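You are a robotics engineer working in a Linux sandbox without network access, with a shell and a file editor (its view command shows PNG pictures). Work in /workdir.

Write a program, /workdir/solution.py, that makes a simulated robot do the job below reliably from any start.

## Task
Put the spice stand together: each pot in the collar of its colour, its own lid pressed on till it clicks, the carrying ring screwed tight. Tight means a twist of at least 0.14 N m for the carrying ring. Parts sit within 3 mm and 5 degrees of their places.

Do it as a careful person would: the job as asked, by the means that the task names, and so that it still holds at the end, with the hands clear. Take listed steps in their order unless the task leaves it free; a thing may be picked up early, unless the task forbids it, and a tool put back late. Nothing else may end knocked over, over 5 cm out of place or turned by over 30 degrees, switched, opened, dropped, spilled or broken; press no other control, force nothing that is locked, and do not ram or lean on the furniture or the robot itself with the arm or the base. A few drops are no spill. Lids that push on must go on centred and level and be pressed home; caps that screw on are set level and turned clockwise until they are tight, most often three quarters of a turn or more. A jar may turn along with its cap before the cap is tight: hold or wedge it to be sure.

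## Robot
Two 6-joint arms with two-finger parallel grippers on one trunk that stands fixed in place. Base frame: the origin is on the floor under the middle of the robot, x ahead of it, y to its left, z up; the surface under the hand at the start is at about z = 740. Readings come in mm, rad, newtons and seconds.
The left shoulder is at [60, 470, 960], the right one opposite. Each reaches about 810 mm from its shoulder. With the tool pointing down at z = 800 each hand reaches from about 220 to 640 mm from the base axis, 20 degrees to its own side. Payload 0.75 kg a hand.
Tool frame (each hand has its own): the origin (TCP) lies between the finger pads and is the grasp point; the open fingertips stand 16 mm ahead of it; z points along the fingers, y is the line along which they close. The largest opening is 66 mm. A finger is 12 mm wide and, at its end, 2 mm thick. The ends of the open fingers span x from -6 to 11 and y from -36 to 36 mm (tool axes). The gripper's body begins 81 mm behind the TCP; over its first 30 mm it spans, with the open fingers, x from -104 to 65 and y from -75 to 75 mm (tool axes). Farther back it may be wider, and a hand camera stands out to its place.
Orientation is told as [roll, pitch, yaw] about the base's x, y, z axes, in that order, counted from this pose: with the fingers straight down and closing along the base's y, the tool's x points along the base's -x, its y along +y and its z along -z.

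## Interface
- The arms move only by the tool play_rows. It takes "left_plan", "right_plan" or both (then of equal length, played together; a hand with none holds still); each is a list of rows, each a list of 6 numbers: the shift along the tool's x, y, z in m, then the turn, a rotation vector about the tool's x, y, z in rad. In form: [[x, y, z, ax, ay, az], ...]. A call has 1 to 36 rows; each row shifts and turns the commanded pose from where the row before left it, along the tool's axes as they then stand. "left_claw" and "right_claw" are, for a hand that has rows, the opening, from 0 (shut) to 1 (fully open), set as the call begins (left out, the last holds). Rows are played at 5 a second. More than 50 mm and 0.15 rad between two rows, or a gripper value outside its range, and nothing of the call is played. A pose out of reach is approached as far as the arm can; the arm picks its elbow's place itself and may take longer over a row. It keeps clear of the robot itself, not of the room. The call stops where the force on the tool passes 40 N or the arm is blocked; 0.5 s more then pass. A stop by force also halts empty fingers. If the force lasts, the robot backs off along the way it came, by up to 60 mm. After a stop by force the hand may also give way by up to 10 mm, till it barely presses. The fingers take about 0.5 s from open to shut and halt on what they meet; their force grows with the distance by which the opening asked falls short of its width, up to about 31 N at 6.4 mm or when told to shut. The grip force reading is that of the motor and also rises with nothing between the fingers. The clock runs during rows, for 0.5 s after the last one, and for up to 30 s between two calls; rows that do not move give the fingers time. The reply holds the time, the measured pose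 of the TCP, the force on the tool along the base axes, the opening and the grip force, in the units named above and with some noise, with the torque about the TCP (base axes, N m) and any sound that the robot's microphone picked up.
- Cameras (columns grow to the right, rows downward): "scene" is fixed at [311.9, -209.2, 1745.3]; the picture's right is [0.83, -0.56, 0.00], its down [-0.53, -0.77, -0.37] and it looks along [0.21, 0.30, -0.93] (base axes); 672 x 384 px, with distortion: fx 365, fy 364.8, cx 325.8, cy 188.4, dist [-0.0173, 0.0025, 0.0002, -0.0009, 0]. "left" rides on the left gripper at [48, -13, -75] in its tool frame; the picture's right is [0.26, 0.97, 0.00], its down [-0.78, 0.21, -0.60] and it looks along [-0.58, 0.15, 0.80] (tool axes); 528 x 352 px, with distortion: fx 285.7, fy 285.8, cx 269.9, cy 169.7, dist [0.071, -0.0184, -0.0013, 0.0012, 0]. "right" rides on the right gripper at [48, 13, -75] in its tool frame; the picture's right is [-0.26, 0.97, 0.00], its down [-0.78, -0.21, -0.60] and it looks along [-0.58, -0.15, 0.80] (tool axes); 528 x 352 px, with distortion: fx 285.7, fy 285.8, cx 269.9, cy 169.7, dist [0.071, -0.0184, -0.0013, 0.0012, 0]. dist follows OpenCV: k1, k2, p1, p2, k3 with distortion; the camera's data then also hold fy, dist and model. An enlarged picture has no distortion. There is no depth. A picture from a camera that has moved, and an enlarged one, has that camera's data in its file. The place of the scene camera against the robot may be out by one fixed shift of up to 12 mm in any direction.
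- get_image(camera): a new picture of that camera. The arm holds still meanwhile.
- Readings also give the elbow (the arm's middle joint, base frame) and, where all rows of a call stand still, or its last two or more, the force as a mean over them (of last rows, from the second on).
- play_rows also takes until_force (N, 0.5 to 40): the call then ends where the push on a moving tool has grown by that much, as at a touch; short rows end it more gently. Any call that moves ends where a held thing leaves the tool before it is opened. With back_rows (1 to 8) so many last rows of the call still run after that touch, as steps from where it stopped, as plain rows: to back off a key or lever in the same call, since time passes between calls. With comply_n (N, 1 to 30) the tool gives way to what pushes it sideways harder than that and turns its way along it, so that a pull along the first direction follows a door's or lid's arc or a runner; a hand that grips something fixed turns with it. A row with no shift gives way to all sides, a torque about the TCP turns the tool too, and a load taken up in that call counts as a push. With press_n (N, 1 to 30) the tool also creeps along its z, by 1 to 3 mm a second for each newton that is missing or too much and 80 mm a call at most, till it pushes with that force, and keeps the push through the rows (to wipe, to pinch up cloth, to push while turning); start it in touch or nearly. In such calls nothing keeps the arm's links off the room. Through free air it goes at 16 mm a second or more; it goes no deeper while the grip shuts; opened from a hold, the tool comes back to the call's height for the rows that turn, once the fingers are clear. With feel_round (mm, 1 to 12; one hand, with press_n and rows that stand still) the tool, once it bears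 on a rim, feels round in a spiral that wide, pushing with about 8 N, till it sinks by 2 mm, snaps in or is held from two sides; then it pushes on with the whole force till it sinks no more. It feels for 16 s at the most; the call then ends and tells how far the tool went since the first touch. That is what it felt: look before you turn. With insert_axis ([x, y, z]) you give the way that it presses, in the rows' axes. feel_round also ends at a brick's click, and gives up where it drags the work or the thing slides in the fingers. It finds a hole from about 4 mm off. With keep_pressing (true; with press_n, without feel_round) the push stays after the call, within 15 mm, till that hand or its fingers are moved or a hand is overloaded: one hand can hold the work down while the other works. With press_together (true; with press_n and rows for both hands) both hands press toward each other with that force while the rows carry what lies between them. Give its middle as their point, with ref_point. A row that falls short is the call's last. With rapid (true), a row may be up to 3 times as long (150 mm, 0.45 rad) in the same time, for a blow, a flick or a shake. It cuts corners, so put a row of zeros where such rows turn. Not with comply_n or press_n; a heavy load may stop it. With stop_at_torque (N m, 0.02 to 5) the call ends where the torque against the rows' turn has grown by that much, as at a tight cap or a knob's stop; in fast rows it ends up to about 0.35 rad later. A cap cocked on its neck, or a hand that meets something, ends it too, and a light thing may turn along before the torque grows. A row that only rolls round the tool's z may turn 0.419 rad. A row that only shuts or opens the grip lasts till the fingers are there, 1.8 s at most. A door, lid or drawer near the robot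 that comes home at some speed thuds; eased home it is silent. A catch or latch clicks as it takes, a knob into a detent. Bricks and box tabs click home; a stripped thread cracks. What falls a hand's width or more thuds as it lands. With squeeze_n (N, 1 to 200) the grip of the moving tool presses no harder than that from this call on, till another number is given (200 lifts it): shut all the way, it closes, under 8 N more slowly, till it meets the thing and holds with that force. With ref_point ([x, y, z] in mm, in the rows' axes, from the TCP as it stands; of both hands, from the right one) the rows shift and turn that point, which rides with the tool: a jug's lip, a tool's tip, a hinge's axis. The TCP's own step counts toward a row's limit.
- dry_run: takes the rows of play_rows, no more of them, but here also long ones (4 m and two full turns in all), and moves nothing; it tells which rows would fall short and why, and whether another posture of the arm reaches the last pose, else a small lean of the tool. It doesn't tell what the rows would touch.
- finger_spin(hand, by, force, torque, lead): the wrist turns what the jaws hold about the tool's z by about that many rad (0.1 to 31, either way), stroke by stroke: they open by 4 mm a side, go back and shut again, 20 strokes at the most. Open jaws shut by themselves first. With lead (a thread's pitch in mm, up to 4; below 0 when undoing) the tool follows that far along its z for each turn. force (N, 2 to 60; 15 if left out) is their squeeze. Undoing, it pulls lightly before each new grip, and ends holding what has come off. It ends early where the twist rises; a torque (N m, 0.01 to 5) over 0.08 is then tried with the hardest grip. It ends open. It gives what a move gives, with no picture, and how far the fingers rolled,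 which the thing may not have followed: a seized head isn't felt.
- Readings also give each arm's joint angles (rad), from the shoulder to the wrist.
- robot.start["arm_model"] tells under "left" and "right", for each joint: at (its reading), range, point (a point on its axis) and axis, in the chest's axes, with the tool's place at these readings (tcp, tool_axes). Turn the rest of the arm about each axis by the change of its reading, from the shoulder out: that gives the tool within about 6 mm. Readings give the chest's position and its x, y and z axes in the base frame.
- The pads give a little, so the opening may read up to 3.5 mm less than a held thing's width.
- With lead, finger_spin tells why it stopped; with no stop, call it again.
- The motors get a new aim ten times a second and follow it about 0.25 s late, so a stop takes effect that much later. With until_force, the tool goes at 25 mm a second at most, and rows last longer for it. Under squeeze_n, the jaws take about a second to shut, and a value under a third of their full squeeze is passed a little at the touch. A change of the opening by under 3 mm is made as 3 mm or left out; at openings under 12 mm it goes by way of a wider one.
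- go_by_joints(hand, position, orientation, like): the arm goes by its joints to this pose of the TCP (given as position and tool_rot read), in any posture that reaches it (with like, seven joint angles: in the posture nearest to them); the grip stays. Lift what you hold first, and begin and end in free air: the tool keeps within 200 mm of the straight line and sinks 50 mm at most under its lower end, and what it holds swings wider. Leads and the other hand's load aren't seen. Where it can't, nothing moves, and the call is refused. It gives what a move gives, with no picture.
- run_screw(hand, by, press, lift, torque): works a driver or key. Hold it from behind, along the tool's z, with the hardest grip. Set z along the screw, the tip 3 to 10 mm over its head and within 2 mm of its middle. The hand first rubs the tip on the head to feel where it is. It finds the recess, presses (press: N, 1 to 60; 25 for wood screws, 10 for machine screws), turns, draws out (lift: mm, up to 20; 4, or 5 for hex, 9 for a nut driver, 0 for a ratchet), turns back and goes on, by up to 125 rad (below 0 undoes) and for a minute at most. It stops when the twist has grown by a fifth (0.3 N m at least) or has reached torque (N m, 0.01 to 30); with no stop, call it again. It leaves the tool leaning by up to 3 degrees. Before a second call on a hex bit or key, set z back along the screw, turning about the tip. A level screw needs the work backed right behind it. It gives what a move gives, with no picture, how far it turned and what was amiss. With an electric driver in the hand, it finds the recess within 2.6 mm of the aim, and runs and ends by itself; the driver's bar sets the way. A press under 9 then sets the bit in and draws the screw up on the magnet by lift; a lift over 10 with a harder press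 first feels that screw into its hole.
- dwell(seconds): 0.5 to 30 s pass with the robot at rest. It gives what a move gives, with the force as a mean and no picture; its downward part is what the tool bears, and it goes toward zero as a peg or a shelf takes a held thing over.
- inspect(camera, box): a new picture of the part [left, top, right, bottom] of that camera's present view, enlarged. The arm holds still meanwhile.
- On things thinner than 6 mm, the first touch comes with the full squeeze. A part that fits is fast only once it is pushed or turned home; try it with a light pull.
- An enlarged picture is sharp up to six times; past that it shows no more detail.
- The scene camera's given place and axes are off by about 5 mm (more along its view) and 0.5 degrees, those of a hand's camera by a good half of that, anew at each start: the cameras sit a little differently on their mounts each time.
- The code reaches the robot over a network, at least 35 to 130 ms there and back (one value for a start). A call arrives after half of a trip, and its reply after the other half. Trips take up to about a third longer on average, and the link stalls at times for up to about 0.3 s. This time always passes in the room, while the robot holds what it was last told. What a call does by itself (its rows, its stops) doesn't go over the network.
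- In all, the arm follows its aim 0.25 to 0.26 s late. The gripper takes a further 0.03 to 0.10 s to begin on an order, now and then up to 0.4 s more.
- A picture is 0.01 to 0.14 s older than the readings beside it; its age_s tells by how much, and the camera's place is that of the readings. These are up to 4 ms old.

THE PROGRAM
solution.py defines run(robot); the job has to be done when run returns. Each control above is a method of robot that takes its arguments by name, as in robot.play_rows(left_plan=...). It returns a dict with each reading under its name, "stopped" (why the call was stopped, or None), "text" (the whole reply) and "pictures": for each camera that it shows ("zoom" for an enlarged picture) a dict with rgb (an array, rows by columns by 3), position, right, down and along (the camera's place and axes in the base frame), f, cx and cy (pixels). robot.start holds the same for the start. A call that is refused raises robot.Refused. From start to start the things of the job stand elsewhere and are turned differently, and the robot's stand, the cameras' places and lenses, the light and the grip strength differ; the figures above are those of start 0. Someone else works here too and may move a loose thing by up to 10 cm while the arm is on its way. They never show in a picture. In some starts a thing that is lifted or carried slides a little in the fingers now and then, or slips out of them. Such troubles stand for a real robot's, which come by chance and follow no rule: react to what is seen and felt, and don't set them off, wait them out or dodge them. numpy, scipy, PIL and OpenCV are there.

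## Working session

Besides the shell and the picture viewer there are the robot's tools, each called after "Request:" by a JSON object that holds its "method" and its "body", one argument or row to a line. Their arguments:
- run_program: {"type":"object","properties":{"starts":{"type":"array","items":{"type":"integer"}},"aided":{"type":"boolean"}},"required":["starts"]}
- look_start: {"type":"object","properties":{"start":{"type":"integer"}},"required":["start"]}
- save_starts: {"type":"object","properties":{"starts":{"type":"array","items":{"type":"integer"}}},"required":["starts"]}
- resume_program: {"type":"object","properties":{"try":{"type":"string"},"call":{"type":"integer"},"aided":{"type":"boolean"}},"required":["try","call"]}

Start 0 reads:
time: 0.0
left_position: [449.3, 318.4, 1006.9]
left_tool_rot: [0.007, 0.012, -0.002]
left_wrist_force: [-0.5, 0.8, -0.6]
left_moment: [-0.03, -0.02, 0.0]
left_grip_width: 66.1
left_gripper_force: 0.0
left_joint angles: [0.372, 0.216, 0.0, 1.468, -0.002, 1.473, 0.37]
left_elbow: [174.1, 425.1, 1239.9]
right_position: [352.4, -28.6, 988.4]
right_tool_rot: [-0.012, 0.009, 0.002]
right_wrist_force: [-1.4, -1.0, -0.2]
right_moment: [0.02, -0.03, 0.03]
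right_grip_width: 66.1
right_gripper_force: 0.1
right_joint angles: [0.986, 0.675, 0.0, 0.792, 0.002, 1.689, 0.983]
right_elbow: [189.1, -274.9, 1157.1]
chest position: [0.1, -0.0, 960.0]
chest axes: [[1.0, 0.0, 0.0], [0.0, 1.0, 0.0], [0.0, 0.0, 1.0]]
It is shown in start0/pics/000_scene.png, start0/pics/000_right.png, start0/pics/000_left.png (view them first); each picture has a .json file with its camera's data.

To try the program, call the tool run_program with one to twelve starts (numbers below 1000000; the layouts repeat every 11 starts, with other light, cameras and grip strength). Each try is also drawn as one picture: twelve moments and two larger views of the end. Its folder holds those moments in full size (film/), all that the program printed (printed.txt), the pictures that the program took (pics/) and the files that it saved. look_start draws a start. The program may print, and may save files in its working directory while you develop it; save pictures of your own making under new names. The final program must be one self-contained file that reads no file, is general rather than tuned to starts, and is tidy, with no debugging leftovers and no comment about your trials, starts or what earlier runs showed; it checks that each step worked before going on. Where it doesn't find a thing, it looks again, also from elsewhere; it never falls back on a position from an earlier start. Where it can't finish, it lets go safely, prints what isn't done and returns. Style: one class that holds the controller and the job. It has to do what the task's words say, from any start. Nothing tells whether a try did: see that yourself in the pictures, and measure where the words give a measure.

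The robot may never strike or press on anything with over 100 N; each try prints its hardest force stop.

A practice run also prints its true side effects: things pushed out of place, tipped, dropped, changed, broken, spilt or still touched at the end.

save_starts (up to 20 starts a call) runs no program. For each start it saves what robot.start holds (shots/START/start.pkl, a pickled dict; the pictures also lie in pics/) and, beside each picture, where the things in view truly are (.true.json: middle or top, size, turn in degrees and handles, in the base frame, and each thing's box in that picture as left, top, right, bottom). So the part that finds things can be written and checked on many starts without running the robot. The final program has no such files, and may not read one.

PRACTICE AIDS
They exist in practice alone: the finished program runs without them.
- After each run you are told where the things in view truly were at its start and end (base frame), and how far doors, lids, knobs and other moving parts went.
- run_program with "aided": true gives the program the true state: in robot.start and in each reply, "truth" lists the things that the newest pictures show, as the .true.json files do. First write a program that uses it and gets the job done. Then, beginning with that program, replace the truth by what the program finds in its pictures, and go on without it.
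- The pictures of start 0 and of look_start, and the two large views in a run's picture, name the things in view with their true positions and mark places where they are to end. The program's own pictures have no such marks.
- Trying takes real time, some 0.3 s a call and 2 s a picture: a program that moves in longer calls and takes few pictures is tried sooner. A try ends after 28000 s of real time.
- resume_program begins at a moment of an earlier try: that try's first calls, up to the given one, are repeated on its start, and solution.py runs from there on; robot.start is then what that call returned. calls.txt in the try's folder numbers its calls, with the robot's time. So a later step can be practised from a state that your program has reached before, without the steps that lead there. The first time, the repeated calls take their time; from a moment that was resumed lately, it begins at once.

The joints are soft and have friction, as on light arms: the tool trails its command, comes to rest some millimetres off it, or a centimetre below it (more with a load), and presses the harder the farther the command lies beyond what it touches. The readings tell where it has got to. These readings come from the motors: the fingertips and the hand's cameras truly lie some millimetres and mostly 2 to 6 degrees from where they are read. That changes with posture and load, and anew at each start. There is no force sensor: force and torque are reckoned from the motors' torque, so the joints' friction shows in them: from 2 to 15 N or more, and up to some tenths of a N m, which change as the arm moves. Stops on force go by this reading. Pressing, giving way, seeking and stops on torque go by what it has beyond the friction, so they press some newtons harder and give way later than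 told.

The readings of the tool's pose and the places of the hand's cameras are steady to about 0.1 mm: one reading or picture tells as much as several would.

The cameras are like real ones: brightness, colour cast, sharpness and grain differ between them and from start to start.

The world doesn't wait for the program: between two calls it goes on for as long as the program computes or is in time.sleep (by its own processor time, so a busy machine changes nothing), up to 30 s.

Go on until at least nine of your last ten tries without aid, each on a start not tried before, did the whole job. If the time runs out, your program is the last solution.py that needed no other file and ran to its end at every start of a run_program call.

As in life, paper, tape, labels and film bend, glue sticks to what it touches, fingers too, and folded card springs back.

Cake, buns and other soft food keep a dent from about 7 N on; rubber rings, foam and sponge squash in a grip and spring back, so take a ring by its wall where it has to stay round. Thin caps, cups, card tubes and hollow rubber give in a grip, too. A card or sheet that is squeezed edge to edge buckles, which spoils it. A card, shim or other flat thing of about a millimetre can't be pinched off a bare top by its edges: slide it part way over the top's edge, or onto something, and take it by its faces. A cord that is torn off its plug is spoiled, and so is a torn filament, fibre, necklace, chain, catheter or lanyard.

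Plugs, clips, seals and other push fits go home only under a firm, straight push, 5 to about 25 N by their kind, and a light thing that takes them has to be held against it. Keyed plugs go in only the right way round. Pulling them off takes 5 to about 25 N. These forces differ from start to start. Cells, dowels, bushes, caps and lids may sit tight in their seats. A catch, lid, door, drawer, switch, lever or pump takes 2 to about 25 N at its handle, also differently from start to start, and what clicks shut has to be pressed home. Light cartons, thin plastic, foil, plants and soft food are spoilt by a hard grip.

```bash
cd /workdir; ls -laR . | head -50; cat start0/pics/*.json; nproc; free -g; python3 -c "import cv2, scipy, numpy; print(cv2.__version__, scipy.__version__, numpy.__version__)"; python3 --version; pip list 2>/dev/null
```

```text
.:
total 16
drwxr-xr-x  4 agent agent 4096 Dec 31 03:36 .
drwxr-xr-x 22 root  root  4096 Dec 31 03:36 ..
drwxr-xr-x  2 agent agent 4096 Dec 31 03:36 pics
drwxr-xr-x  3 agent agent 4096 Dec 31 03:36 start0

./pics:
total 8
drwxr-xr-x 2 agent agent 4096 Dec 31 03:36 .
drwxr-xr-x 4 agent agent 4096 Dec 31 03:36 ..

./start0:
total 12
drwxr-xr-x 3 agent agent 4096 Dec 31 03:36 .
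drwxr-xr-x 4 agent agent 4096 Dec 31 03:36 ..
drwxr-xr-x 2 agent agent 4096 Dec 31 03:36 pics

./start0/pics:
total 916
drwxr-xr-x 2 agent agent   4096 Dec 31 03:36 .
drwxr-xr-x 3 agent agent   4096 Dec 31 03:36 ..
-rw-r--r-- 1 agent agent    273 Jan  1  1970 000_left.json
-rw-r--r-- 1 agent agent 282067 Jan  1  1970 000_left.png
-rw-r--r-- 1 agent agent    276 Jan  1  1970 000_right.json
-rw-r--r-- 1 agent agent 264867 Jan  1  1970 000_right.png
-rw-r--r-- 1 agent agent    276 Jan  1  1970 000_scene.json
-rw-r--r-- 1 agent agent 366944 Jan  1  1970 000_scene.png
{"position": [401.8, 304.7, 1081.9], "right": [-0.2553, 0.9668, 0.0102], "down": [0.784, 0.2008, 0.5875], "along": [0.5658, 0.1579, -0.8093], "f": 285.7, "cx": 269.9, "cy": 169.7, "fy": 285.8, "dist": [0.071, -0.0184, -0.0013, 0.0012, 0], "model": "radial", "age_s": 0.041}{"position": [304.6, -14.1, 1062.7], "right": [0.2529, 0.9674, -0.0139], "down": [0.7821, -0.1959, 0.5917], "along": [0.5696, -0.1604, -0.8061], "f": 285.7, "cx": 269.9, "cy": 169.7, "fy": 285.8, "dist": [0.071, -0.0184, -0.0013, 0.0012, 0], "model": "radial", "age_s": 0.046}{"position": [311.9, -209.2, 1745.3], "right": [0.8251, -0.5649, 0.0], "down": [-0.5259, -0.7681, -0.3654], "along": [0.2064, 0.3015, -0.9308], "f": 365.0, "cx": 325.8, "cy": 188.4, "fy": 364.8, "dist": [-0.0173, 0.0025, 0.0002, -0.0009, 0], "model": "radial", "age_s": 0.023}2
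               total        used        free      shared  buff/cache   available
Mem:               3           0           3           0           0           3
Swap:              0           0           0
4.12.0 1.16.1 2.3.5
Python 3.13.15
```

View /workdir/start0/pics/000_scene.png

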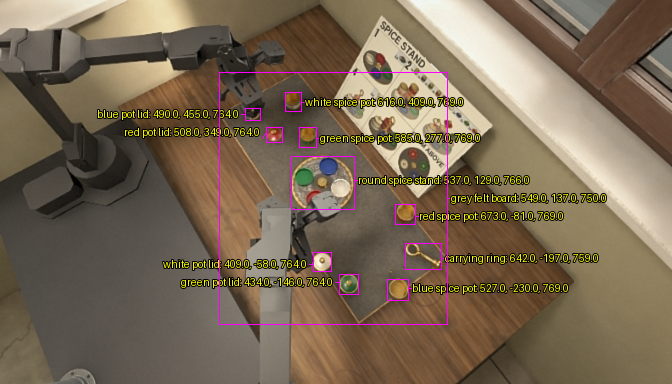

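View /workdir/start0/pics/000_right.png

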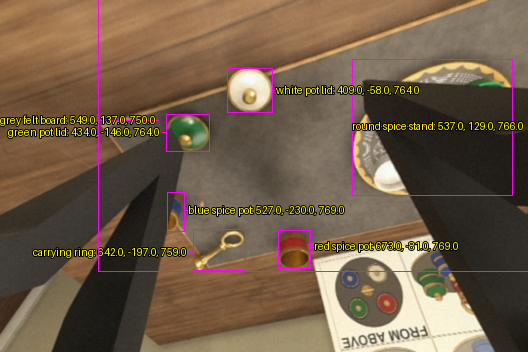

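View /workdir/start0/pics/000_left.png

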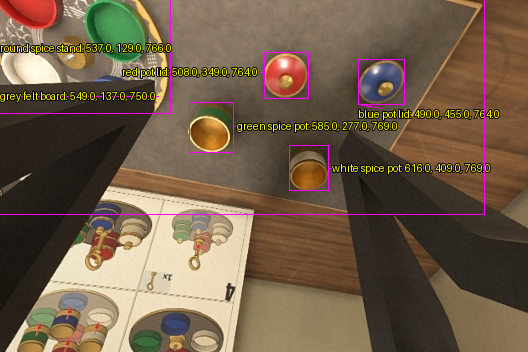

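Request:
{"method": "save_starts", "body": {
  "starts": [0,1,2,3,4,5,6,7,8,9,10,11,12,13,14,15,16,17,18,19]
}}

```text
shots/0: start.pkl, pics/000_scene.true.json, pics/000_right.true.json, pics/000_left.true.json
shots/1: start.pkl, pics/000_scene.true.json, pics/000_right.true.json, pics/000_left.true.json
shots/2: start.pkl, pics/000_scene.true.json, pics/000_right.true.json, pics/000_left.true.json
shots/3: start.pkl, pics/000_scene.true.json, pics/000_right.true.json, pics/000_left.true.json
shots/4: start.pkl, pics/000_scene.true.json, pics/000_right.true.json, pics/000_left.true.json
shots/5: start.pkl, pics/000_scene.true.json, pics/000_right.true.json, pics/000_left.true.json
shots/6: start.pkl, pics/000_scene.true.json, pics/000_right.true.json, pics/000_left.true.json
shots/7: start.pkl, pics/000_scene.true.json, pics/000_right.true.json, pics/000_left.true.json
shots/8: start.pkl, pics/000_scene.true.json, pics/000_right.true.json, pics/000_left.true.json
shots/9: start.pkl, pics/000_scene.true.json, pics/000_right.true.json, pics/000_left.true.json
shots/10: start.pkl, pics/000_scene.true.json, pics/000_right.true.json, pics/000_left.true.json
shots/11: start.pkl, pics/000_scene.true.json, pics/000_right.true.json, pics/000_left.true.json
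shots/12: start.pkl, pics/000_scene.true.json, pics/000_right.true.json, pics/000_left.true.json
shots/13: start.pkl, pics/000_scene.true.json, pics/000_right.true.json, pics/000_left.true.json
shots/14: start.pkl, pics/000_scene.true.json, pics/000_right.true.json, pics/000_left.true.json
shots/15: start.pkl, pics/000_scene.true.json, pics/000_right.true.json, pics/000_left.true.json
shots/16: start.pkl, pics/000_scene.true.json, pics/000_right.true.json, pics/000_left.true.json
shots/17: start.pkl, pics/000_scene.true.json, pics/000_right.true.json, pics/000_left.true.json
shots/18: start.pkl, pics/000_scene.true.json, pics/000_right.true.json, pics/000_left.true.json
shots/19: start.pkl, pics/000_scene.true.json, pics/000_right.true.json, pics/000_left.true.json
```

```bash
cd /workdir; ls -R shots/0; cat shots/0/pics/000_scene.true.json; echo; python3 -c "
import pickle, numpy as np
d=pickle.load(open('shots/0/start.pkl','rb'))
for k,v in d.items():
    if k=='pictures':
        for c,p in v.items():
            print(c,{a:(b if a!='rgb' else b.shape) for a,b in p.items()})
    else: print(k,repr(v))
"
```

```text
shots/0:
pics
start.pkl

shots/0/pics:
000_left.json
000_left.png
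000_left.true.json
000_right.json
000_right.png
000_right.true.json
000_scene.json
000_scene.png
000_scene.true.json
{"time_s": 0.0, "things": [{"name": "round spice stand", "centre": [537.0, 129.0, 766.0], "size": [182.0, 182.0, 32.0], "yaw": 82.0, "tilt": 0, "foot_top_z": [750.0, 782.0], "box": [291, 156, 354, 209]}, {"name": "red spice pot", "centre": [673.0, -81.0, 769.0], "size": [48.0, 48.0, 38.0], "yaw": 55.0, "tilt": 0, "foot_top_z": [750.0, 788.0], "box": [395, 204, 415, 224]}, {"name": "green spice pot", "centre": [585.0, 277.0, 769.0], "size": [48.0, 48.0, 38.0], "yaw": -53.0, "tilt": 0, "foot_top_z": [750.0, 788.0], "box": [299, 127, 316, 147]}, {"name": "blue spice pot", "centre": [527.0, -230.0, 769.0], "size": [48.0, 48.0, 38.0], "yaw": -85.0, "tilt": 0, "foot_top_z": [750.0, 788.0], "box": [387, 279, 408, 300]}, {"name": "white spice pot", "centre": [616.0, 409.0, 769.0], "size": [48.0, 48.0, 38.0], "yaw": 21.0, "tilt": 0, "foot_top_z": [750.0, 788.0], "box": [285, 92, 301, 111]}, {"name": "red pot lid", "centre": [508.0, 349.0, 764.0], "size": [49.0, 49.0, 29.0], "yaw": -17.0, "tilt": 0, "foot_top_z": [750.0, 779.0], "box": [266, 127, 282, 142]}, {"name": "green pot lid", "centre": [434.0, -146.0, 764.0], "size": [49.0, 49.0, 29.0], "yaw": -129.0, "tilt": 0, "foot_top_z": [750.0, 779.0], "box": [339, 274, 358, 294]}, {"name": "blue pot lid", "centre": [490.0, 455.0, 764.0], "size": [49.0, 49.0, 29.0], "yaw": -87.0, "tilt": 0, "foot_top_z": [750.0, 779.0], "box": [245, 108, 260, 120]}, {"name": "white pot lid", "centre": [409.0, -58.0, 764.0], "size": [49.0, 49.0, 29.0], "yaw": 72.0, "tilt": 0, "foot_top_z": [750.0, 779.0], "box": [313, 252, 331, 271]}, {"name": "carrying ring", "centre": [642.0, -197.0, 759.0], "size": [41.0, 26.0, 99.0], "yaw": -158.0,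 "tilt": 95, "foot_top_z": [739.0, 778.0], "box": [405, 243, 441, 269]}, {"name": "grey felt board", "centre": [549.0, 137.0, 750.0], "size": [760.0, 300.0, 20.0], "yaw": -90.0, "tilt": 0, "foot_top_z": [740.0, 760.0], "box": [219, 72, 447, 324]}]}
stopped None
text 'time: 0.0\nleft_position: [449.3, 318.4, 1006.9]\nleft_tool_rot: [0.007, 0.012, -0.002]\nleft_wrist_force: [-0.5, 0.8, -0.6]\nleft_moment: [-0.03, -0.02, 0.0]\nleft_grip_width: 66.1\nleft_gripper_force: 0.0\nleft_joint angles: [0.372, 0.216, 0.0, 1.468, -0.002, 1.473, 0.37]\nleft_elbow: [174.1, 425.1, 1239.9]\nright_position: [352.4, -28.6, 988.4]\nright_tool_rot: [-0.012, 0.009, 0.002]\nright_wrist_force: [-1.4, -1.0, -0.2]\nright_moment: [0.02, -0.03, 0.03]\nright_grip_width: 66.1\nright_gripper_force: 0.1\nright_joint angles: [0.986, 0.675, 0.0, 0.792, 0.002, 1.689, 0.983]\nright_elbow: [189.1, -274.9, 1157.1]\nchest position: [0.1, -0.0, 960.0]\nchest axes: [[1.0, 0.0, 0.0], [0.0, 1.0, 0.0], [0.0, 0.0, 1.0]]'
time 0.0
left_position [449.3, 318.4, 1006.9]
left_tool_rot [0.007, 0.012, -0.002]
left_wrist_force [-0.5, 0.8, -0.6]
left_moment [-0.03, -0.02, 0.0]
left_grip_width 66.1
left_gripper_force 0.0
left_joint angles [0.372, 0.216, 0.0, 1.468, -0.002, 1.473, 0.37]
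left_elbow [174.1, 425.1, 1239.9]
right_position [352.4, -28.6, 988.4]
right_tool_rot [-0.012, 0.009, 0.002]
right_wrist_force [-1.4, -1.0, -0.2]
right_moment [0.02, -0.03, 0.03]
right_grip_width 66.1
right_gripper_force 0.1
right_joint angles [0.986, 0.675, 0.0, 0.792, 0.002, 1.689, 0.983]
right_elbow [189.1, -274.9, 1157.1]
chest position [0.1, -0.0, 960.0]
chest axes [[1.0, 0.0, 0.0], [0.0, 1.0, 0.0], [0.0, 0.0, 1.0]]
scene {'position': array([ 311.9, -209.2, 1745.3]), 'right': array([ 0.8251, -0.5649,  0.    ]), 'down': array([-0.5259, -0.7681, -0.3654]), 'along': array([ 0.2064,  0.3015, -0.9308]), 'f': 365.0, 'cx': 325.8, 'cy': 188.4, 'fy': 364.8, 'dist': array([-0.0173,  0.0025,  0.0002, -0.0009,  0.    ]), 'model': 'radial', 'age_s': 0.023, 'rgb': (384, 672, 3)}
right {'position': array([ 304.6,  -14.1, 1062.7]), 'right': array([ 0.2529,  0.9674, -0.0139]), 'down': array([ 0.7821, -0.1959,  0.5917]), 'along': array([ 0.5696, -0.1604, -0.8061]), 'f': 285.7, 'cx': 269.9, 'cy': 169.7, 'fy': 285.8, 'dist': array([ 0.071 , -0.0184, -0.0013,  0.0012,  0.    ]), 'model': 'radial', 'age_s': 0.046, 'rgb': (352, 528, 3)}
left {'position': array([ 401.8,  304.7, 1081.9]), 'right': array([-0.2553,  0.9668,  0.0102]), 'down': array([0.784 , 0.2008, 0.5875]), 'along': array([ 0.5658,  0.1579, -0.8093]), 'f': 285.7, 'cx': 269.9, 'cy': 169.7, 'fy': 285.8, 'dist': array([ 0.071 , -0.0184, -0.0013,  0.0012,  0.    ]), 'model': 'radial', 'age_s': 0.041, 'rgb': (352, 528, 3)}
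arm_model {'left': {'at': [0.37245, 0.21572, 0.0, 1.46695, -0.00157, 1.47306, 0.37036], 'range': [[-3.05433, 3.05433], [-1.81514, 1.22173], [0.0, 0.0], [0.03491, 3.10669], [-3.05433, 3.05433], [-1.8326, 2.19911], [-3.05433, 3.05433]], 'point': [[60.0, 470.0, -48.0], [60.0, 470.0, 0.0], [60.0, 470.0, 0.0], [174.0, 425.5, 280.3], [359.1, 353.1, 257.9], [451.7, 317.0, 246.8], [450.4, 317.7, 142.0]], 'axis': [[0.0, 0.0, -1.0], [0.3639, 0.9315, 0.0], [0.0, 0.0, 0.0], [0.3639, 0.9315, 0.0], [-0.9256, 0.3616, 0.1118], [0.364, 0.9314, 0.0015], [0.0127, -0.0066, 0.9999]], 'slides': [False, False, False, False, False, False, False], 'tcp': [449.2, 318.3, 47.0], 'tool_axes': [[-0.9999, 0.0014, 0.0119], [0.0015, 1.0, 0.0066], [-0.0119, 0.0066, -0.9999]]}, 'right': {'at': [0.98524, 0.67527, 0.0, 0.79168, 0.00087, 1.68948, 0.98245], 'range': [[-3.05433, 3.05433], [-1.81514, 1.22173], [0.0, 0.0], [0.03491, 3.10669], [-3.05433, 3.05433], [-1.8326, 2.19911], [-3.05433, 3.05433]], 'point': [[60.0, -470.0, -48.1], [60.0, -470.0, 0.0], [60.0, -470.0, 0.0], [189.3, -275.0, 196.9], [299.3, -109.2, 217.6], [354.2, -26.3, 228.0], [353.3, -27.5, 123.2]], 'axis': [[0.0, 0.0, 1.0], [-0.8334, 0.5527, 0.0], [0.0, 0.0, 0.0], [-0.8334, 0.5527, 0.0], [0.5497, 0.8289, 0.1035], [-0.8335, 0.5526, 0.0009], [-0.009, -0.012, -0.9999]], 'slides': [False, False, False, False, False, False, False], 'tcp': [352.5, -28.7, 28.3], 'tool_axes': [[-1.0, -0.0021, 0.0083], [-0.0022, 0.9999, -0.012], [-0.0082, -0.012, -0.9999]]}}
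```

```bash
cd /workdir; cat > tt.py <<'E'
import json,sys
for s in range(20):
    t=json.load(open(f'shots/{s}/pics/000_scene.true.json'))['things']
    print('---',s)
    for x in t: print('  ',x['name'],x['centre'],x['size'],x['yaw'],x['tilt'],x['foot_top_z'], {k:v for k,v in x.items() if k not in ('name','centre','size','yaw','tilt','foot_top_z','box')} or '')
E
python3 tt.py | head -150
python3 - <<'E'
import pickle, numpy as np, cv2
ims=[]
for s in range(12):
    d=pickle.load(open(f'/workdir/shots/{s}/start.pkl','rb'))
    im=d['pictures']['scene']['rgb'][:,:,::-1].copy()
    cv2.putText(im,str(s),(10,30),0,1,(0,255,255),2)
    ims.append(im)
    print(s,d['left_position'],d['right_position'],d['pictures']['scene']['position'],d['pictures']['scene']['f'],im.shape,d['chest position'], d['pictures']['left']['f'], d['pictures']['left']['rgb'].shape)
cv2.imwrite('/tmp/m.png',np.vstack([np.hstack(ims[i:i+3]) for i in range(0,12,3)]))
E
```

```text
--- 0
   round spice stand [537.0, 129.0, 766.0] [182.0, 182.0, 32.0] 82.0 0 [750.0, 782.0] 
   red spice pot [673.0, -81.0, 769.0] [48.0, 48.0, 38.0] 55.0 0 [750.0, 788.0] 
   green spice pot [585.0, 277.0, 769.0] [48.0, 48.0, 38.0] -53.0 0 [750.0, 788.0] 
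   blue spice pot [527.0, -230.0, 769.0] [48.0, 48.0, 38.0] -85.0 0 [750.0, 788.0] 
   white spice pot [616.0, 409.0, 769.0] [48.0, 48.0, 38.0] 21.0 0 [750.0, 788.0] 
   red pot lid [508.0, 349.0, 764.0] [49.0, 49.0, 29.0] -17.0 0 [750.0, 779.0] 
   green pot lid [434.0, -146.0, 764.0] [49.0, 49.0, 29.0] -129.0 0 [750.0, 779.0] 
   blue pot lid [490.0, 455.0, 764.0] [49.0, 49.0, 29.0] -87.0 0 [750.0, 779.0] 
   white pot lid [409.0, -58.0, 764.0] [49.0, 49.0, 29.0] 72.0 0 [750.0, 779.0] 
   carrying ring [642.0, -197.0, 759.0] [41.0, 26.0, 99.0] -158.0 95 [739.0, 778.0] 
   grey felt board [549.0, 137.0, 750.0] [760.0, 300.0, 20.0] -90.0 0 [740.0, 760.0] 
--- 1
   round spice stand [546.0, 77.0, 766.0] [182.0, 182.0, 32.0] -90.0 0 [750.0, 782.0] 
   red spice pot [648.0, -55.0, 769.0] [48.0, 48.0, 38.0] -179.0 0 [750.0, 788.0] 
   green spice pot [600.0, 237.0, 769.0] [48.0, 48.0, 38.0] -90.0 0 [750.0, 788.0] 
   blue spice pot [661.0, -231.0, 769.0] [48.0, 48.0, 38.0] 118.0 0 [750.0, 788.0] 
   white spice pot [638.0, 343.0, 769.0] [48.0, 48.0, 38.0] 145.0 0 [750.0, 788.0] 
   red pot lid [476.0, 398.0, 764.0] [49.0, 49.0, 29.0] -120.0 0 [750.0, 779.0] 
   green pot lid [426.0, -110.0, 764.0] [49.0, 49.0, 29.0] 110.0 0 [750.0, 779.0] 
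   blue pot lid [410.0, 262.0, 764.0] [49.0, 49.0, 29.0] 42.0 0 [750.0, 779.0] 
   white pot lid [440.0, -187.0, 764.0] [49.0, 49.0, 29.0] -39.0 0 [750.0, 779.0] 
   carrying ring [530.0, -298.0, 758.0] [41.0, 26.0, 99.0] 22.0 96 [729.0, 787.0] 
   grey felt board [546.0, 77.0, 750.0] [760.0, 300.0, 20.0] -90.0 0 [740.0, 760.0] 
--- 2
   round spice stand [536.0, 113.0, 766.0] [182.0, 182.0, 32.0] -85.0 0 [750.0, 782.0] 
   red spice pot [669.0, -50.0, 769.0] [48.0, 48.0, 38.0] 105.0 0 [750.0, 788.0] 
   green spice pot [680.0, 264.0, 769.0] [48.0, 48.0, 38.0] -43.0 0 [750.0, 788.0] 
   blue spice pot [521.0, -309.0, 765.0] [48.0, 48.0, 38.0] -126.0 17 [737.0, 792.0] 
   white spice pot [652.0, 350.0, 769.0] [48.0, 48.0, 38.0] -19.0 0 [750.0, 788.0] 
   red pot lid [476.0, 395.0, 764.0] [49.0, 49.0, 29.0] 15.0 0 [750.0, 779.0] 
   green pot lid [489.0, -207.0, 764.0] [49.0, 49.0, 29.0] -31.0 0 [750.0, 779.0] 
   blue pot lid [423.0, -31.0, 764.0] [49.0, 49.0, 29.0] -163.0 0 [750.0, 779.0] 
   white pot lid [423.0, -126.0, 764.0] [49.0, 49.0, 29.0] -163.0 0 [750.0, 779.0] 
   carrying ring [588.0, -266.0, 759.0] [41.0, 26.0, 99.0] -100.0 95 [739.0, 778.0] 
   grey felt board [559.0, 88.0, 750.0] [760.0, 300.0, 20.0] -90.0 0 [740.0, 760.0] 
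--- 3
   round spice stand [560.0, 33.0, 766.0] [182.0, 182.0, 32.0] 90.0 0 [750.0, 782.0] 
   red spice pot [700.0, 202.0, 769.0] [48.0, 48.0, 38.0] 76.0 0 [750.0, 788.0] 
   green spice pot [588.0, 238.0, 769.0] [48.0, 48.0, 38.0] -129.0 0 [750.0, 788.0] 
   blue spice pot [579.0, -222.0, 769.0] [48.0, 48.0, 38.0] 73.0 0 [750.0, 788.0] 
   white spice pot [614.0, 360.0, 769.0] [48.0, 48.0, 38.0] 84.0 0 [750.0, 788.0] 
   red pot lid [464.0, 277.0, 764.0] [49.0, 49.0, 29.0] 173.0 0 [750.0, 779.0] 
   green pot lid [412.0, -184.0, 764.0] [49.0, 49.0, 29.0] 40.0 0 [750.0, 779.0] 
   blue pot lid [485.0, 376.0, 764.0] [49.0, 49.0, 29.0] -140.0 0 [750.0, 779.0] 
   white pot lid [488.0, -106.0, 764.0] [49.0, 49.0, 29.0] -152.0 0 [750.0, 779.0] 
   carrying ring [681.0, -224.0, 757.0] [41.0, 26.0, 99.0] -140.0 85 [736.0, 778.0] 
   grey felt board [559.0, 48.0, 750.0] [760.0, 300.0, 20.0] -92.0 0 [740.0, 760.0] 
--- 4
   round spice stand [560.0, 25.0, 766.0] [182.0, 182.0, 32.0] -90.0 0 [750.0, 782.0] 
   red spice pot [588.0, 205.0, 769.0] [48.0, 48.0, 38.0] 55.0 0 [750.0, 788.0] 
   green spice pot [690.0, 214.0, 769.0] [48.0, 48.0, 38.0] -137.0 0 [750.0, 788.0] 
   blue spice pot [530.0, -207.0, 769.0] [48.0, 48.0, 38.0] 93.0 0 [750.0, 788.0] 
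   white spice pot [600.0, 297.0, 769.0] [48.0, 48.0, 38.0] 139.0 0 [750.0, 788.0] 
   red pot lid [430.0, 181.0, 764.0] [49.0, 49.0, 29.0] 148.0 0 [750.0, 779.0] 
   green pot lid [487.0, -288.0, 764.0] [49.0, 49.0, 29.0] -24.0 0 [750.0, 779.0] 
   blue pot lid [437.0, 281.0, 764.0] [49.0, 49.0, 29.0] 49.0 0 [750.0, 779.0] 
   white pot lid [439.0, -178.0, 764.0] [49.0, 49.0, 29.0] 57.0 0 [750.0, 779.0] 
   carrying ring [614.0, -292.0, 759.0] [41.0, 26.0, 99.0] 154.0 95 [741.0, 776.0] 
   grey felt board [560.0, 25.0, 750.0] [760.0, 300.0, 20.0] -90.0 0 [740.0, 760.0] 
--- 5
   round spice stand [543.0, 13.0, 766.0] [182.0, 182.0, 32.0] -88.0 0 [750.0, 782.0] 
   red spice pot [672.0, 68.0, 769.0] [48.0, 48.0, 38.0] -94.0 0 [750.0, 788.0] 
   green spice pot [635.0, -131.0, 769.0] [48.0, 48.0, 38.0] 99.0 0 [750.0, 788.0] 
   blue spice pot [624.0, -349.0, 769.0] [48.0, 48.0, 38.0] 89.0 0 [750.0, 788.0] 
   white spice pot [531.0, 352.0, 769.0] [48.0, 48.0, 38.0] -127.0 0 [750.0, 788.0] 
   red pot lid [456.0, 245.0, 764.0] [49.0, 49.0, 29.0] -171.0 0 [750.0, 779.0] 
   green pot lid [460.0, -276.0, 764.0] [49.0, 49.0, 29.0] 166.0 0 [750.0, 779.0] 
   blue pot lid [417.0, 161.0, 764.0] [49.0, 49.0, 29.0] 112.0 0 [750.0, 779.0] 
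   white pot lid [404.0, -150.0, 764.0] [49.0, 49.0, 29.0] -130.0 0 [750.0, 779.0] 
   carrying ring [525.0, -151.0, 759.0] [41.0, 26.0, 99.0] -72.0 95 [739.0, 778.0] 
   grey felt board [543.0, 13.0, 750.0] [760.0, 300.0, 20.0] -88.0 0 [740.0, 760.0] 
--- 6
   round spice stand [560.0, 75.0, 766.0] [182.0, 182.0, 32.0] -90.0 0 [750.0, 782.0] 
   red spice pot [593.0, -100.0, 769.0] [48.0, 48.0, 38.0] -114.0 0 [750.0, 788.0] 
   green spice pot [587.0, 212.0, 769.0] [48.0, 48.0, 38.0] -78.0 0 [750.0, 788.0] 
   blue spice pot [672.0, -214.0, 769.0] [48.0, 48.0, 38.0] 43.0 0 [750.0, 788.0] 
   white spice pot [554.0, 415.0, 769.0] [48.0, 48.0, 38.0] 39.0 0 [750.0, 788.0] 
   red pot lid [419.0, 317.0, 764.0] [49.0, 49.0, 29.0] -173.0 0 [750.0, 779.0] 
   green pot lid [512.0, -322.0, 760.0] [49.0, 49.0, 29.0] 68.0 18 [736.0, 783.0] 
   blue pot lid [459.0, 389.0, 764.0] [49.0, 49.0, 29.0] 157.0 0 [750.0, 779.0] 
   white pot lid [482.0, -150.0, 764.0] [49.0, 49.0, 29.0] 47.0 0 [750.0, 779.0] 
   carrying ring [617.0, -312.0, 754.0] [41.0, 26.0, 99.0] 67.0 101 [727.0, 781.0] 
   grey felt board [560.0, 75.0, 750.0] [760.0, 300.0, 20.0] -90.0 0 [740.0, 760.0] 
--- 7
   round spice stand [551.0, 22.0, 766.0] [182.0, 182.0, 32.0] -91.0 0 [750.0, 782.0] 
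   red spice pot [601.0, -176.0, 769.0] [48.0, 48.0, 38.0] 82.0 0 [750.0, 788.0] 
   green spice pot [609.0, 216.0, 769.0] [48.0, 48.0, 38.0] -100.0 0 [750.0, 788.0] 
   blue spice pot [571.0, -373.0, 765.0] [48.0, 48.0, 38.0] 21.0 19 [737.0, 793.0] 
   white spice pot [541.0, 306.0, 769.0] [48.0, 48.0, 38.0] 115.0 0 [750.0, 788.0] 
   red pot lid [428.0, 195.0, 764.0] [49.0, 49.0, 29.0] -10.0 0 [750.0, 779.0] 
   green pot lid [446.0, -107.0, 764.0] [49.0, 49.0, 29.0] 173.0 0 [750.0, 779.0] 
   blue pot lid [459.0, 300.0, 764.0] [49.0, 49.0, 29.0] 46.0 0 [750.0, 779.0] 
   white pot lid [475.0, -367.0, 761.0] [49.0, 49.0, 29.0] -168.0 26 [735.0, 787.0] 
   carrying ring [587.0, -279.0, 759.0] [41.0, 26.0, 99.0] -155.0 95 [739.0, 778.0] 
   grey felt board [551.0, 22.0, 750.0] [760.0, 300.0, 20.0] -91.0 0 [740.0, 760.0] 
--- 8
   round spice stand [537.0, 50.0, 766.0] [182.0, 182.0, 32.0] -92.0 0 [750.0, 782.0] 
   red spice pot [638.0, -129.0, 769.0] [48.0, 48.0, 38.0] 137.0 0 [750.0, 788.0] 
   green spice pot [596.0, 208.0, 769.0] [48.0, 48.0, 38.0] -92.0 0 [750.0, 788.0] 
   blue spice pot [636.0, -282.0, 769.0] [48.0, 48.0, 38.0] -171.0 0 [750.0, 788.0] 
   white spice pot [543.0, 285.0, 769.0] [48.0, 48.0, 38.0] 3.0 0 [750.0, 788.0] 
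   red pot lid [401.0, 232.0, 764.0] [49.0, 49.0, 29.0] -145.0 0 [750.0, 779.0] 
   green pot lid [438.0, -229.0, 764.0] [49.0, 49.0, 29.0] -142.0 0 [750.0, 779.0] 
   blue pot lid [478.0, 256.0, 764.0] [49.0, 49.0, 29.0] -92.0 0 [750.0, 779.0] 
   white pot lid [407.0, -84.0, 764.0] [49.0, 49.0, 29.0] -51.0 0 [750.0, 779.0] 
   carrying ring [628.0, -209.0, 759.0] [41.0, 26.0, 99.0] 133.0 95 [741.0, 776.0] 
   grey felt board [537.0, 50.0, 750.0] [760.0, 300.0, 20.0] -92.0 0 [740.0, 760.0] 
--- 9
   round spice stand [552.0, 100.0, 766.0] [182.0, 182.0, 32.0] -6.0 0 [750.0, 782.0] 
   red spice pot [611.0, -48.0, 769.0] [48.0, 48.0, 38.0] -88.0 0 [750.0, 788.0] 
   green spice pot [622.0, 274.0, 769.0] [48.0, 48.0, 38.0] 101.0 0 [750.0, 788.0] 
   blue spice pot [605.0, -286.0, 765.0] [48.0, 48.0, 38.0] 93.0 17 [739.0, 790.0] 
   white spice pot [568.0, 357.0, 769.0] [48.0, 48.0, 38.0] -122.0 0 [750.0, 788.0] 
   red pot lid [476.0, 421.0, 764.0] [49.0, 49.0, 29.0] -176.0 0 [750.0, 779.0] 
   green pot lid [423.0, -180.0, 764.0] [49.0, 49.0, 29.0] 112.0 0 [750.0, 779.0] 
   blue pot lid [443.0, 241.0, 764.0] [49.0, 49.0, 29.0] 85.0 0 [750.0, 779.0] 
   white pot lid [414.0, -38.0, 764.0] [49.0, 49.0, 29.0] 7.0 0 [750.0, 779.0] 
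   carrying ring [522.0, -135.0, 759.0] [41.0, 26.0, 99.0] -8.0 95 [739.0, 778.0] 
   grey felt board [551.0, 110.0, 750.0] [760.0, 300.0, 20.0] -88.0 0 [740.0, 760.0] 
--- 10
   round spice stand [539.0, 115.0, 766.0] [182.0, 182.0, 32.0] -94.0 0 [750.0, 782.0] 
   red spice pot [685.0, 129.0, 769.0] [48.0, 48.0, 38.0] -101.0 0 [750.0, 788.0] 
   green spice pot [639.0, 295.0, 769.0] [48.0, 48.0, 38.0] 63.0 0 [750.0, 788.0] 
   blue spice pot [594.0, -108.0, 769.0] [48.0, 48.0, 38.0] -92.0 0 [750.0, 788.0] 
   white spice pot [540.0, 461.0, 769.0] [48.0, 48.0, 38.0] 80.0 0 [750.0, 788.0] 
   red pot lid [422.0, 401.0, 764.0] [49.0, 49.0, 29.0] 105.0 0 [750.0, 779.0] 
   green pot lid [486.0, -50.0, 764.0] [49.0, 49.0, 29.0] -23.0 0 [750.0, 779.0] 
   blue pot lid [472.0, 294.0, 764.0] [49.0, 49.0, 29.0] -25.0 0 [750.0, 779.0] 
   white pot lid [443.0, -219.0, 764.0] [49.0, 49.0, 29.0] -134.0 0 [750.0, 779.0] 
   carrying ring [654.0, -149.0, 759.0] [41.0, 26.0, 99.0] -24.0 95 [739.0, 778.0] 
   grey felt board [549.0, 139.0, 750.0] [760.0, 300.0, 20.0] -92.0 0 [740.0, 760.0] 
--- 11
   round spice stand [537.0, 129.0, 766.0] [182.0, 182.0, 32.0] 82.0 0 [750.0, 782.0] 
   red spice pot [673.0, -81.0, 769.0] [48.0, 48.0, 38.0] 55.0 0 [750.0, 788.0] 
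   green spice pot [585.0, 277.0, 769.0] [48.0, 48.0, 38.0] -53.0 0 [750.0, 788.0] 
   blue spice pot [527.0, -230.0, 769.0] [48.0, 48.0, 38.0] -85.0 0 [750.0, 788.0] 
   white spice pot [616.0, 409.0, 769.0] [48.0, 48.0, 38.0] 21.0 0 [750.0, 788.0] 
   red pot lid [508.0, 349.0, 764.0] [49.0, 49.0, 29.0] -17.0 0 [750.0, 779.0] 
   green pot lid [434.0, -146.0, 764.0] [49.0, 49.0, 29.0] -129.0 0 [750.0, 779.0] 
   blue pot lid [490.0, 455.0, 764.0] [49.0, 49.0, 29.0] -87.0 0 [750.0, 779.0] 
   white pot lid [409.0, -58.0, 764.0] [49.0, 49.0, 29.0] 72.0 0 [750.0, 779.0] 
   carrying ring [642.0, -197.0, 759.0] [41.0, 26.0, 99.0] -158.0 95 [739.0, 778.0] 
   grey felt board [549.0, 137.0, 750.0] [760.0, 300.0, 20.0] -90.0 0 [740.0, 760.0] 
--- 12
   round spice stand [546.0, 77.0, 766.0] [182.0, 182.0, 32.0] -90.0 0 [750.0, 782.0] 
   red spice pot [648.0, -55.0, 769.0] [48.0, 48.0, 38.0] -179.0 0 [750.0, 788.0] 
   green spice pot [601.0, 237.0, 769.0] [48.0, 48.0, 38.0] -90.0 0 [750.0, 788.0] 
   blue spice pot [661.0, -232.0, 769.0] [48.0, 48.0, 38.0] 118.0 0 [750.0, 788.0] 
   white spice pot [638.0, 343.0, 769.0] [48.0, 48.0, 38.0] 145.0 0 [750.0, 788.0] 
0 [449.3, 318.4, 1006.9] [352.4, -28.6, 988.4] [ 311.9 -209.2 1745.3] 365.0 (384, 672, 3) [0.1, -0.0, 960.0] 285.7 (352, 528, 3)
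1 [367.5, 199.5, 987.7] [337.0, -108.5, 1003.9] [ 130.5  275.1 2080.3] 519.0 (384, 672, 3) [0.1, -0.1, 960.0] 285.7 (352, 528, 3)
2 [369.2, 196.1, 986.5] [348.8, -55.2, 960.2] [ 304.5  170.6 1754. ] 519.0 (384, 672, 3) [-0.0, 0.1, 960.0] 285.7 (352, 528, 3)
3 [370.1, 195.3, 1018.8] [344.3, -81.4, 982.7] [ 301.3  301.9 1792.9] 464.3 (384, 672, 3) [-0.0, 0.0, 960.0] 285.7 (352, 528, 3)
4 [330.6, 126.8, 997.4] [260.6, -125.4, 1076.8] [ 248.4  217.7 1710.4] 479.6 (384, 672, 3) [0.1, 0.1, 959.9] 285.7 (352, 528, 3)
5 [339.5, 99.1, 994.2] [327.6, -134.6, 1043.2] [  45.  -564.1 1937.5] 519.0 (384, 672, 3) [-0.1, 0.1, 960.0] 285.7 (352, 528, 3)
6 [318.3, 155.6, 1054.8] [344.5, -82.9, 1029.0] [ 298.5  123.4 1797. ] 484.7 (384, 672, 3) [-0.0, -0.2, 959.9] 285.7 (352, 528, 3)
7 [329.5, 130.5, 997.9] [272.0, -100.0, 1070.2] [ 292.1  -84.5 1766.4] 435.6 (384, 672, 3) [0.0, 0.2, 960.1] 285.7 (352, 528, 3)
8 [350.7, 228.7, 1047.6] [348.7, -692.3, 1060.0] [ 132.4 -363.9 1823.4] 480.1 (384, 672, 3) [0.1, -0.1, 960.0] 285.7 (352, 528, 3)
9 [352.0, 225.3, 1065.6] [287.6, -34.5, 1057.3] [ 317.9  313.4 1762. ] 419.5 (384, 672, 3) [-0.1, -0.0, 959.9] 285.7 (352, 528, 3)
10 [417.9, 316.7, 1000.1] [343.6, -86.6, 1029.4] [ 326.6  -57.  1744.7] 389.4 (384, 672, 3) [-0.1, -0.1, 960.0] 285.7 (352, 528, 3)
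11 [428.6, 272.1, 1031.6] [346.7, -71.1, 1020.1] [ 278.5  157.8 1799.1] 519.0 (384, 672, 3) [0.1, 0.1, 959.9] 285.7 (352, 528, 3)Exception ignored on flushing sys.stdout:
BrokenPipeError: [Errno 32] Broken pipe
```

View /tmp/m.png

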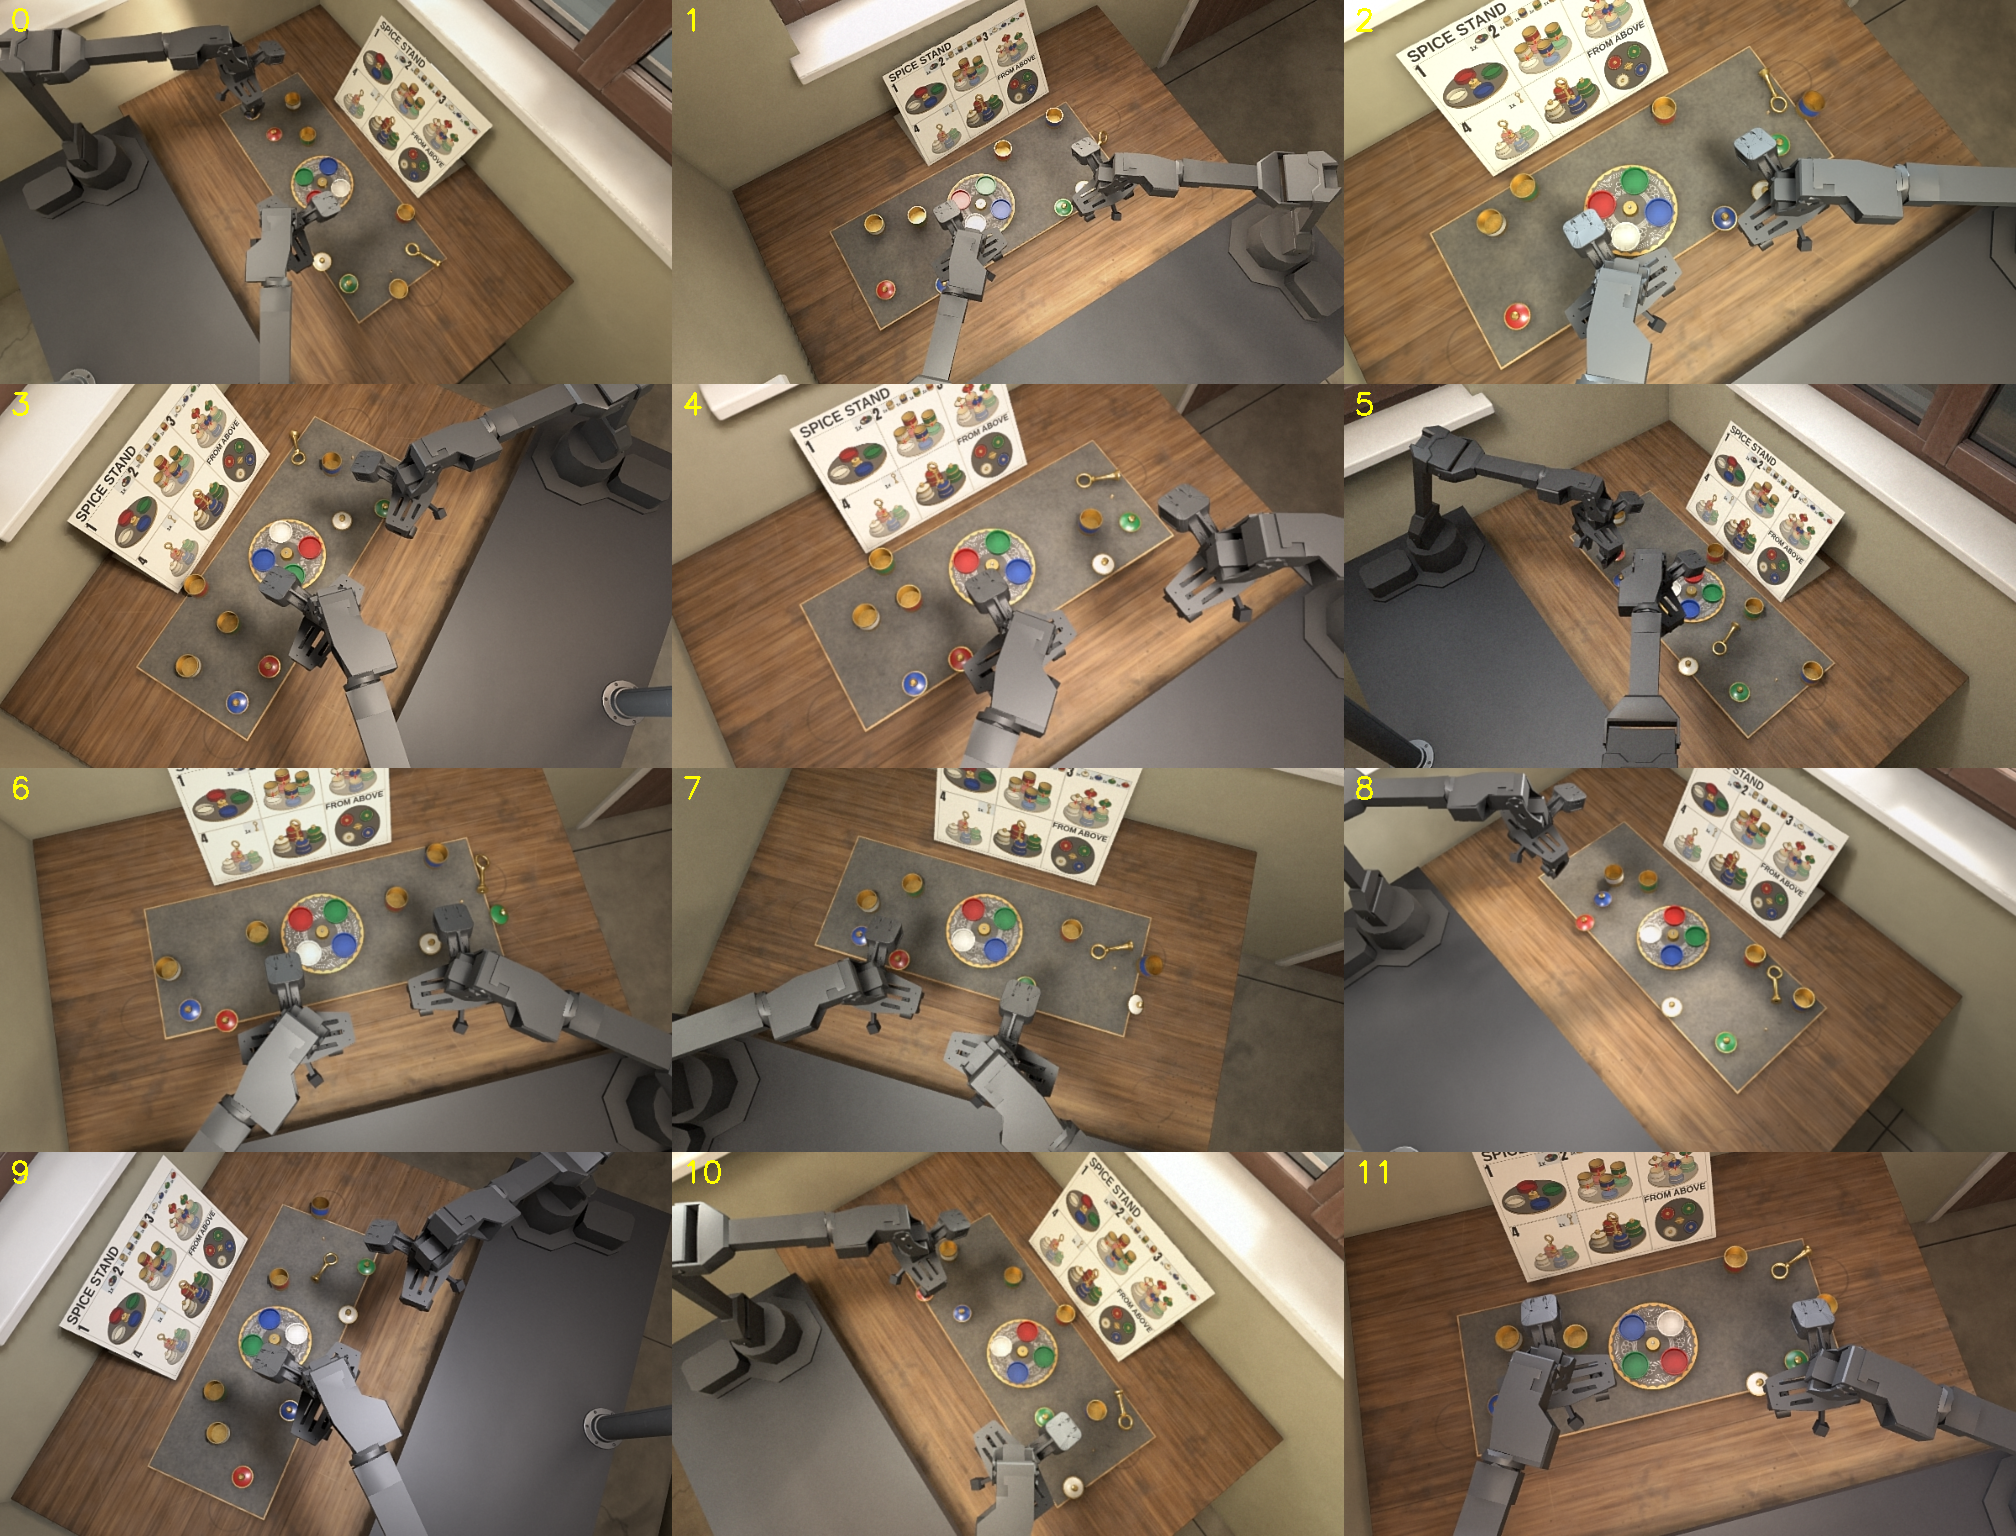

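```bash
cd /workdir; cat > solution.py <<'E'
import numpy as np, cv2, pickle
def run(robot):
    s=robot.start
    print(s.keys())
    print(s.get('truth'))
    tr={t['name']:t for t in s['truth']} if isinstance(s['truth'],list) else None
    cam=s['pictures']['scene']
    def proj(p):
        d=np.array(p)-cam['position']
        return cam['cx']+cam['f']*d@cam['right']/(d@cam['along']), cam['cy']+cam['f']*d@cam['down']/(d@cam['along'])
    for n in ['round spice stand','carrying ring','red spice pot','red pot lid']:
        u,v=proj(tr[n]['centre'])
        r=robot.inspect(camera='scene',box=[int(u-56),int(v-40),int(u+56),int(v+40)])
        z=r['pictures']['zoom']
        print(n,u,v,{k:(x if k!='rgb' else x.shape) for k,x in z.items()})
        print(r['text'])
        print(r.keys())
    r=robot.inspect(camera='scene',box=[100,0,370,180])
E
```

```text
(no output)
```

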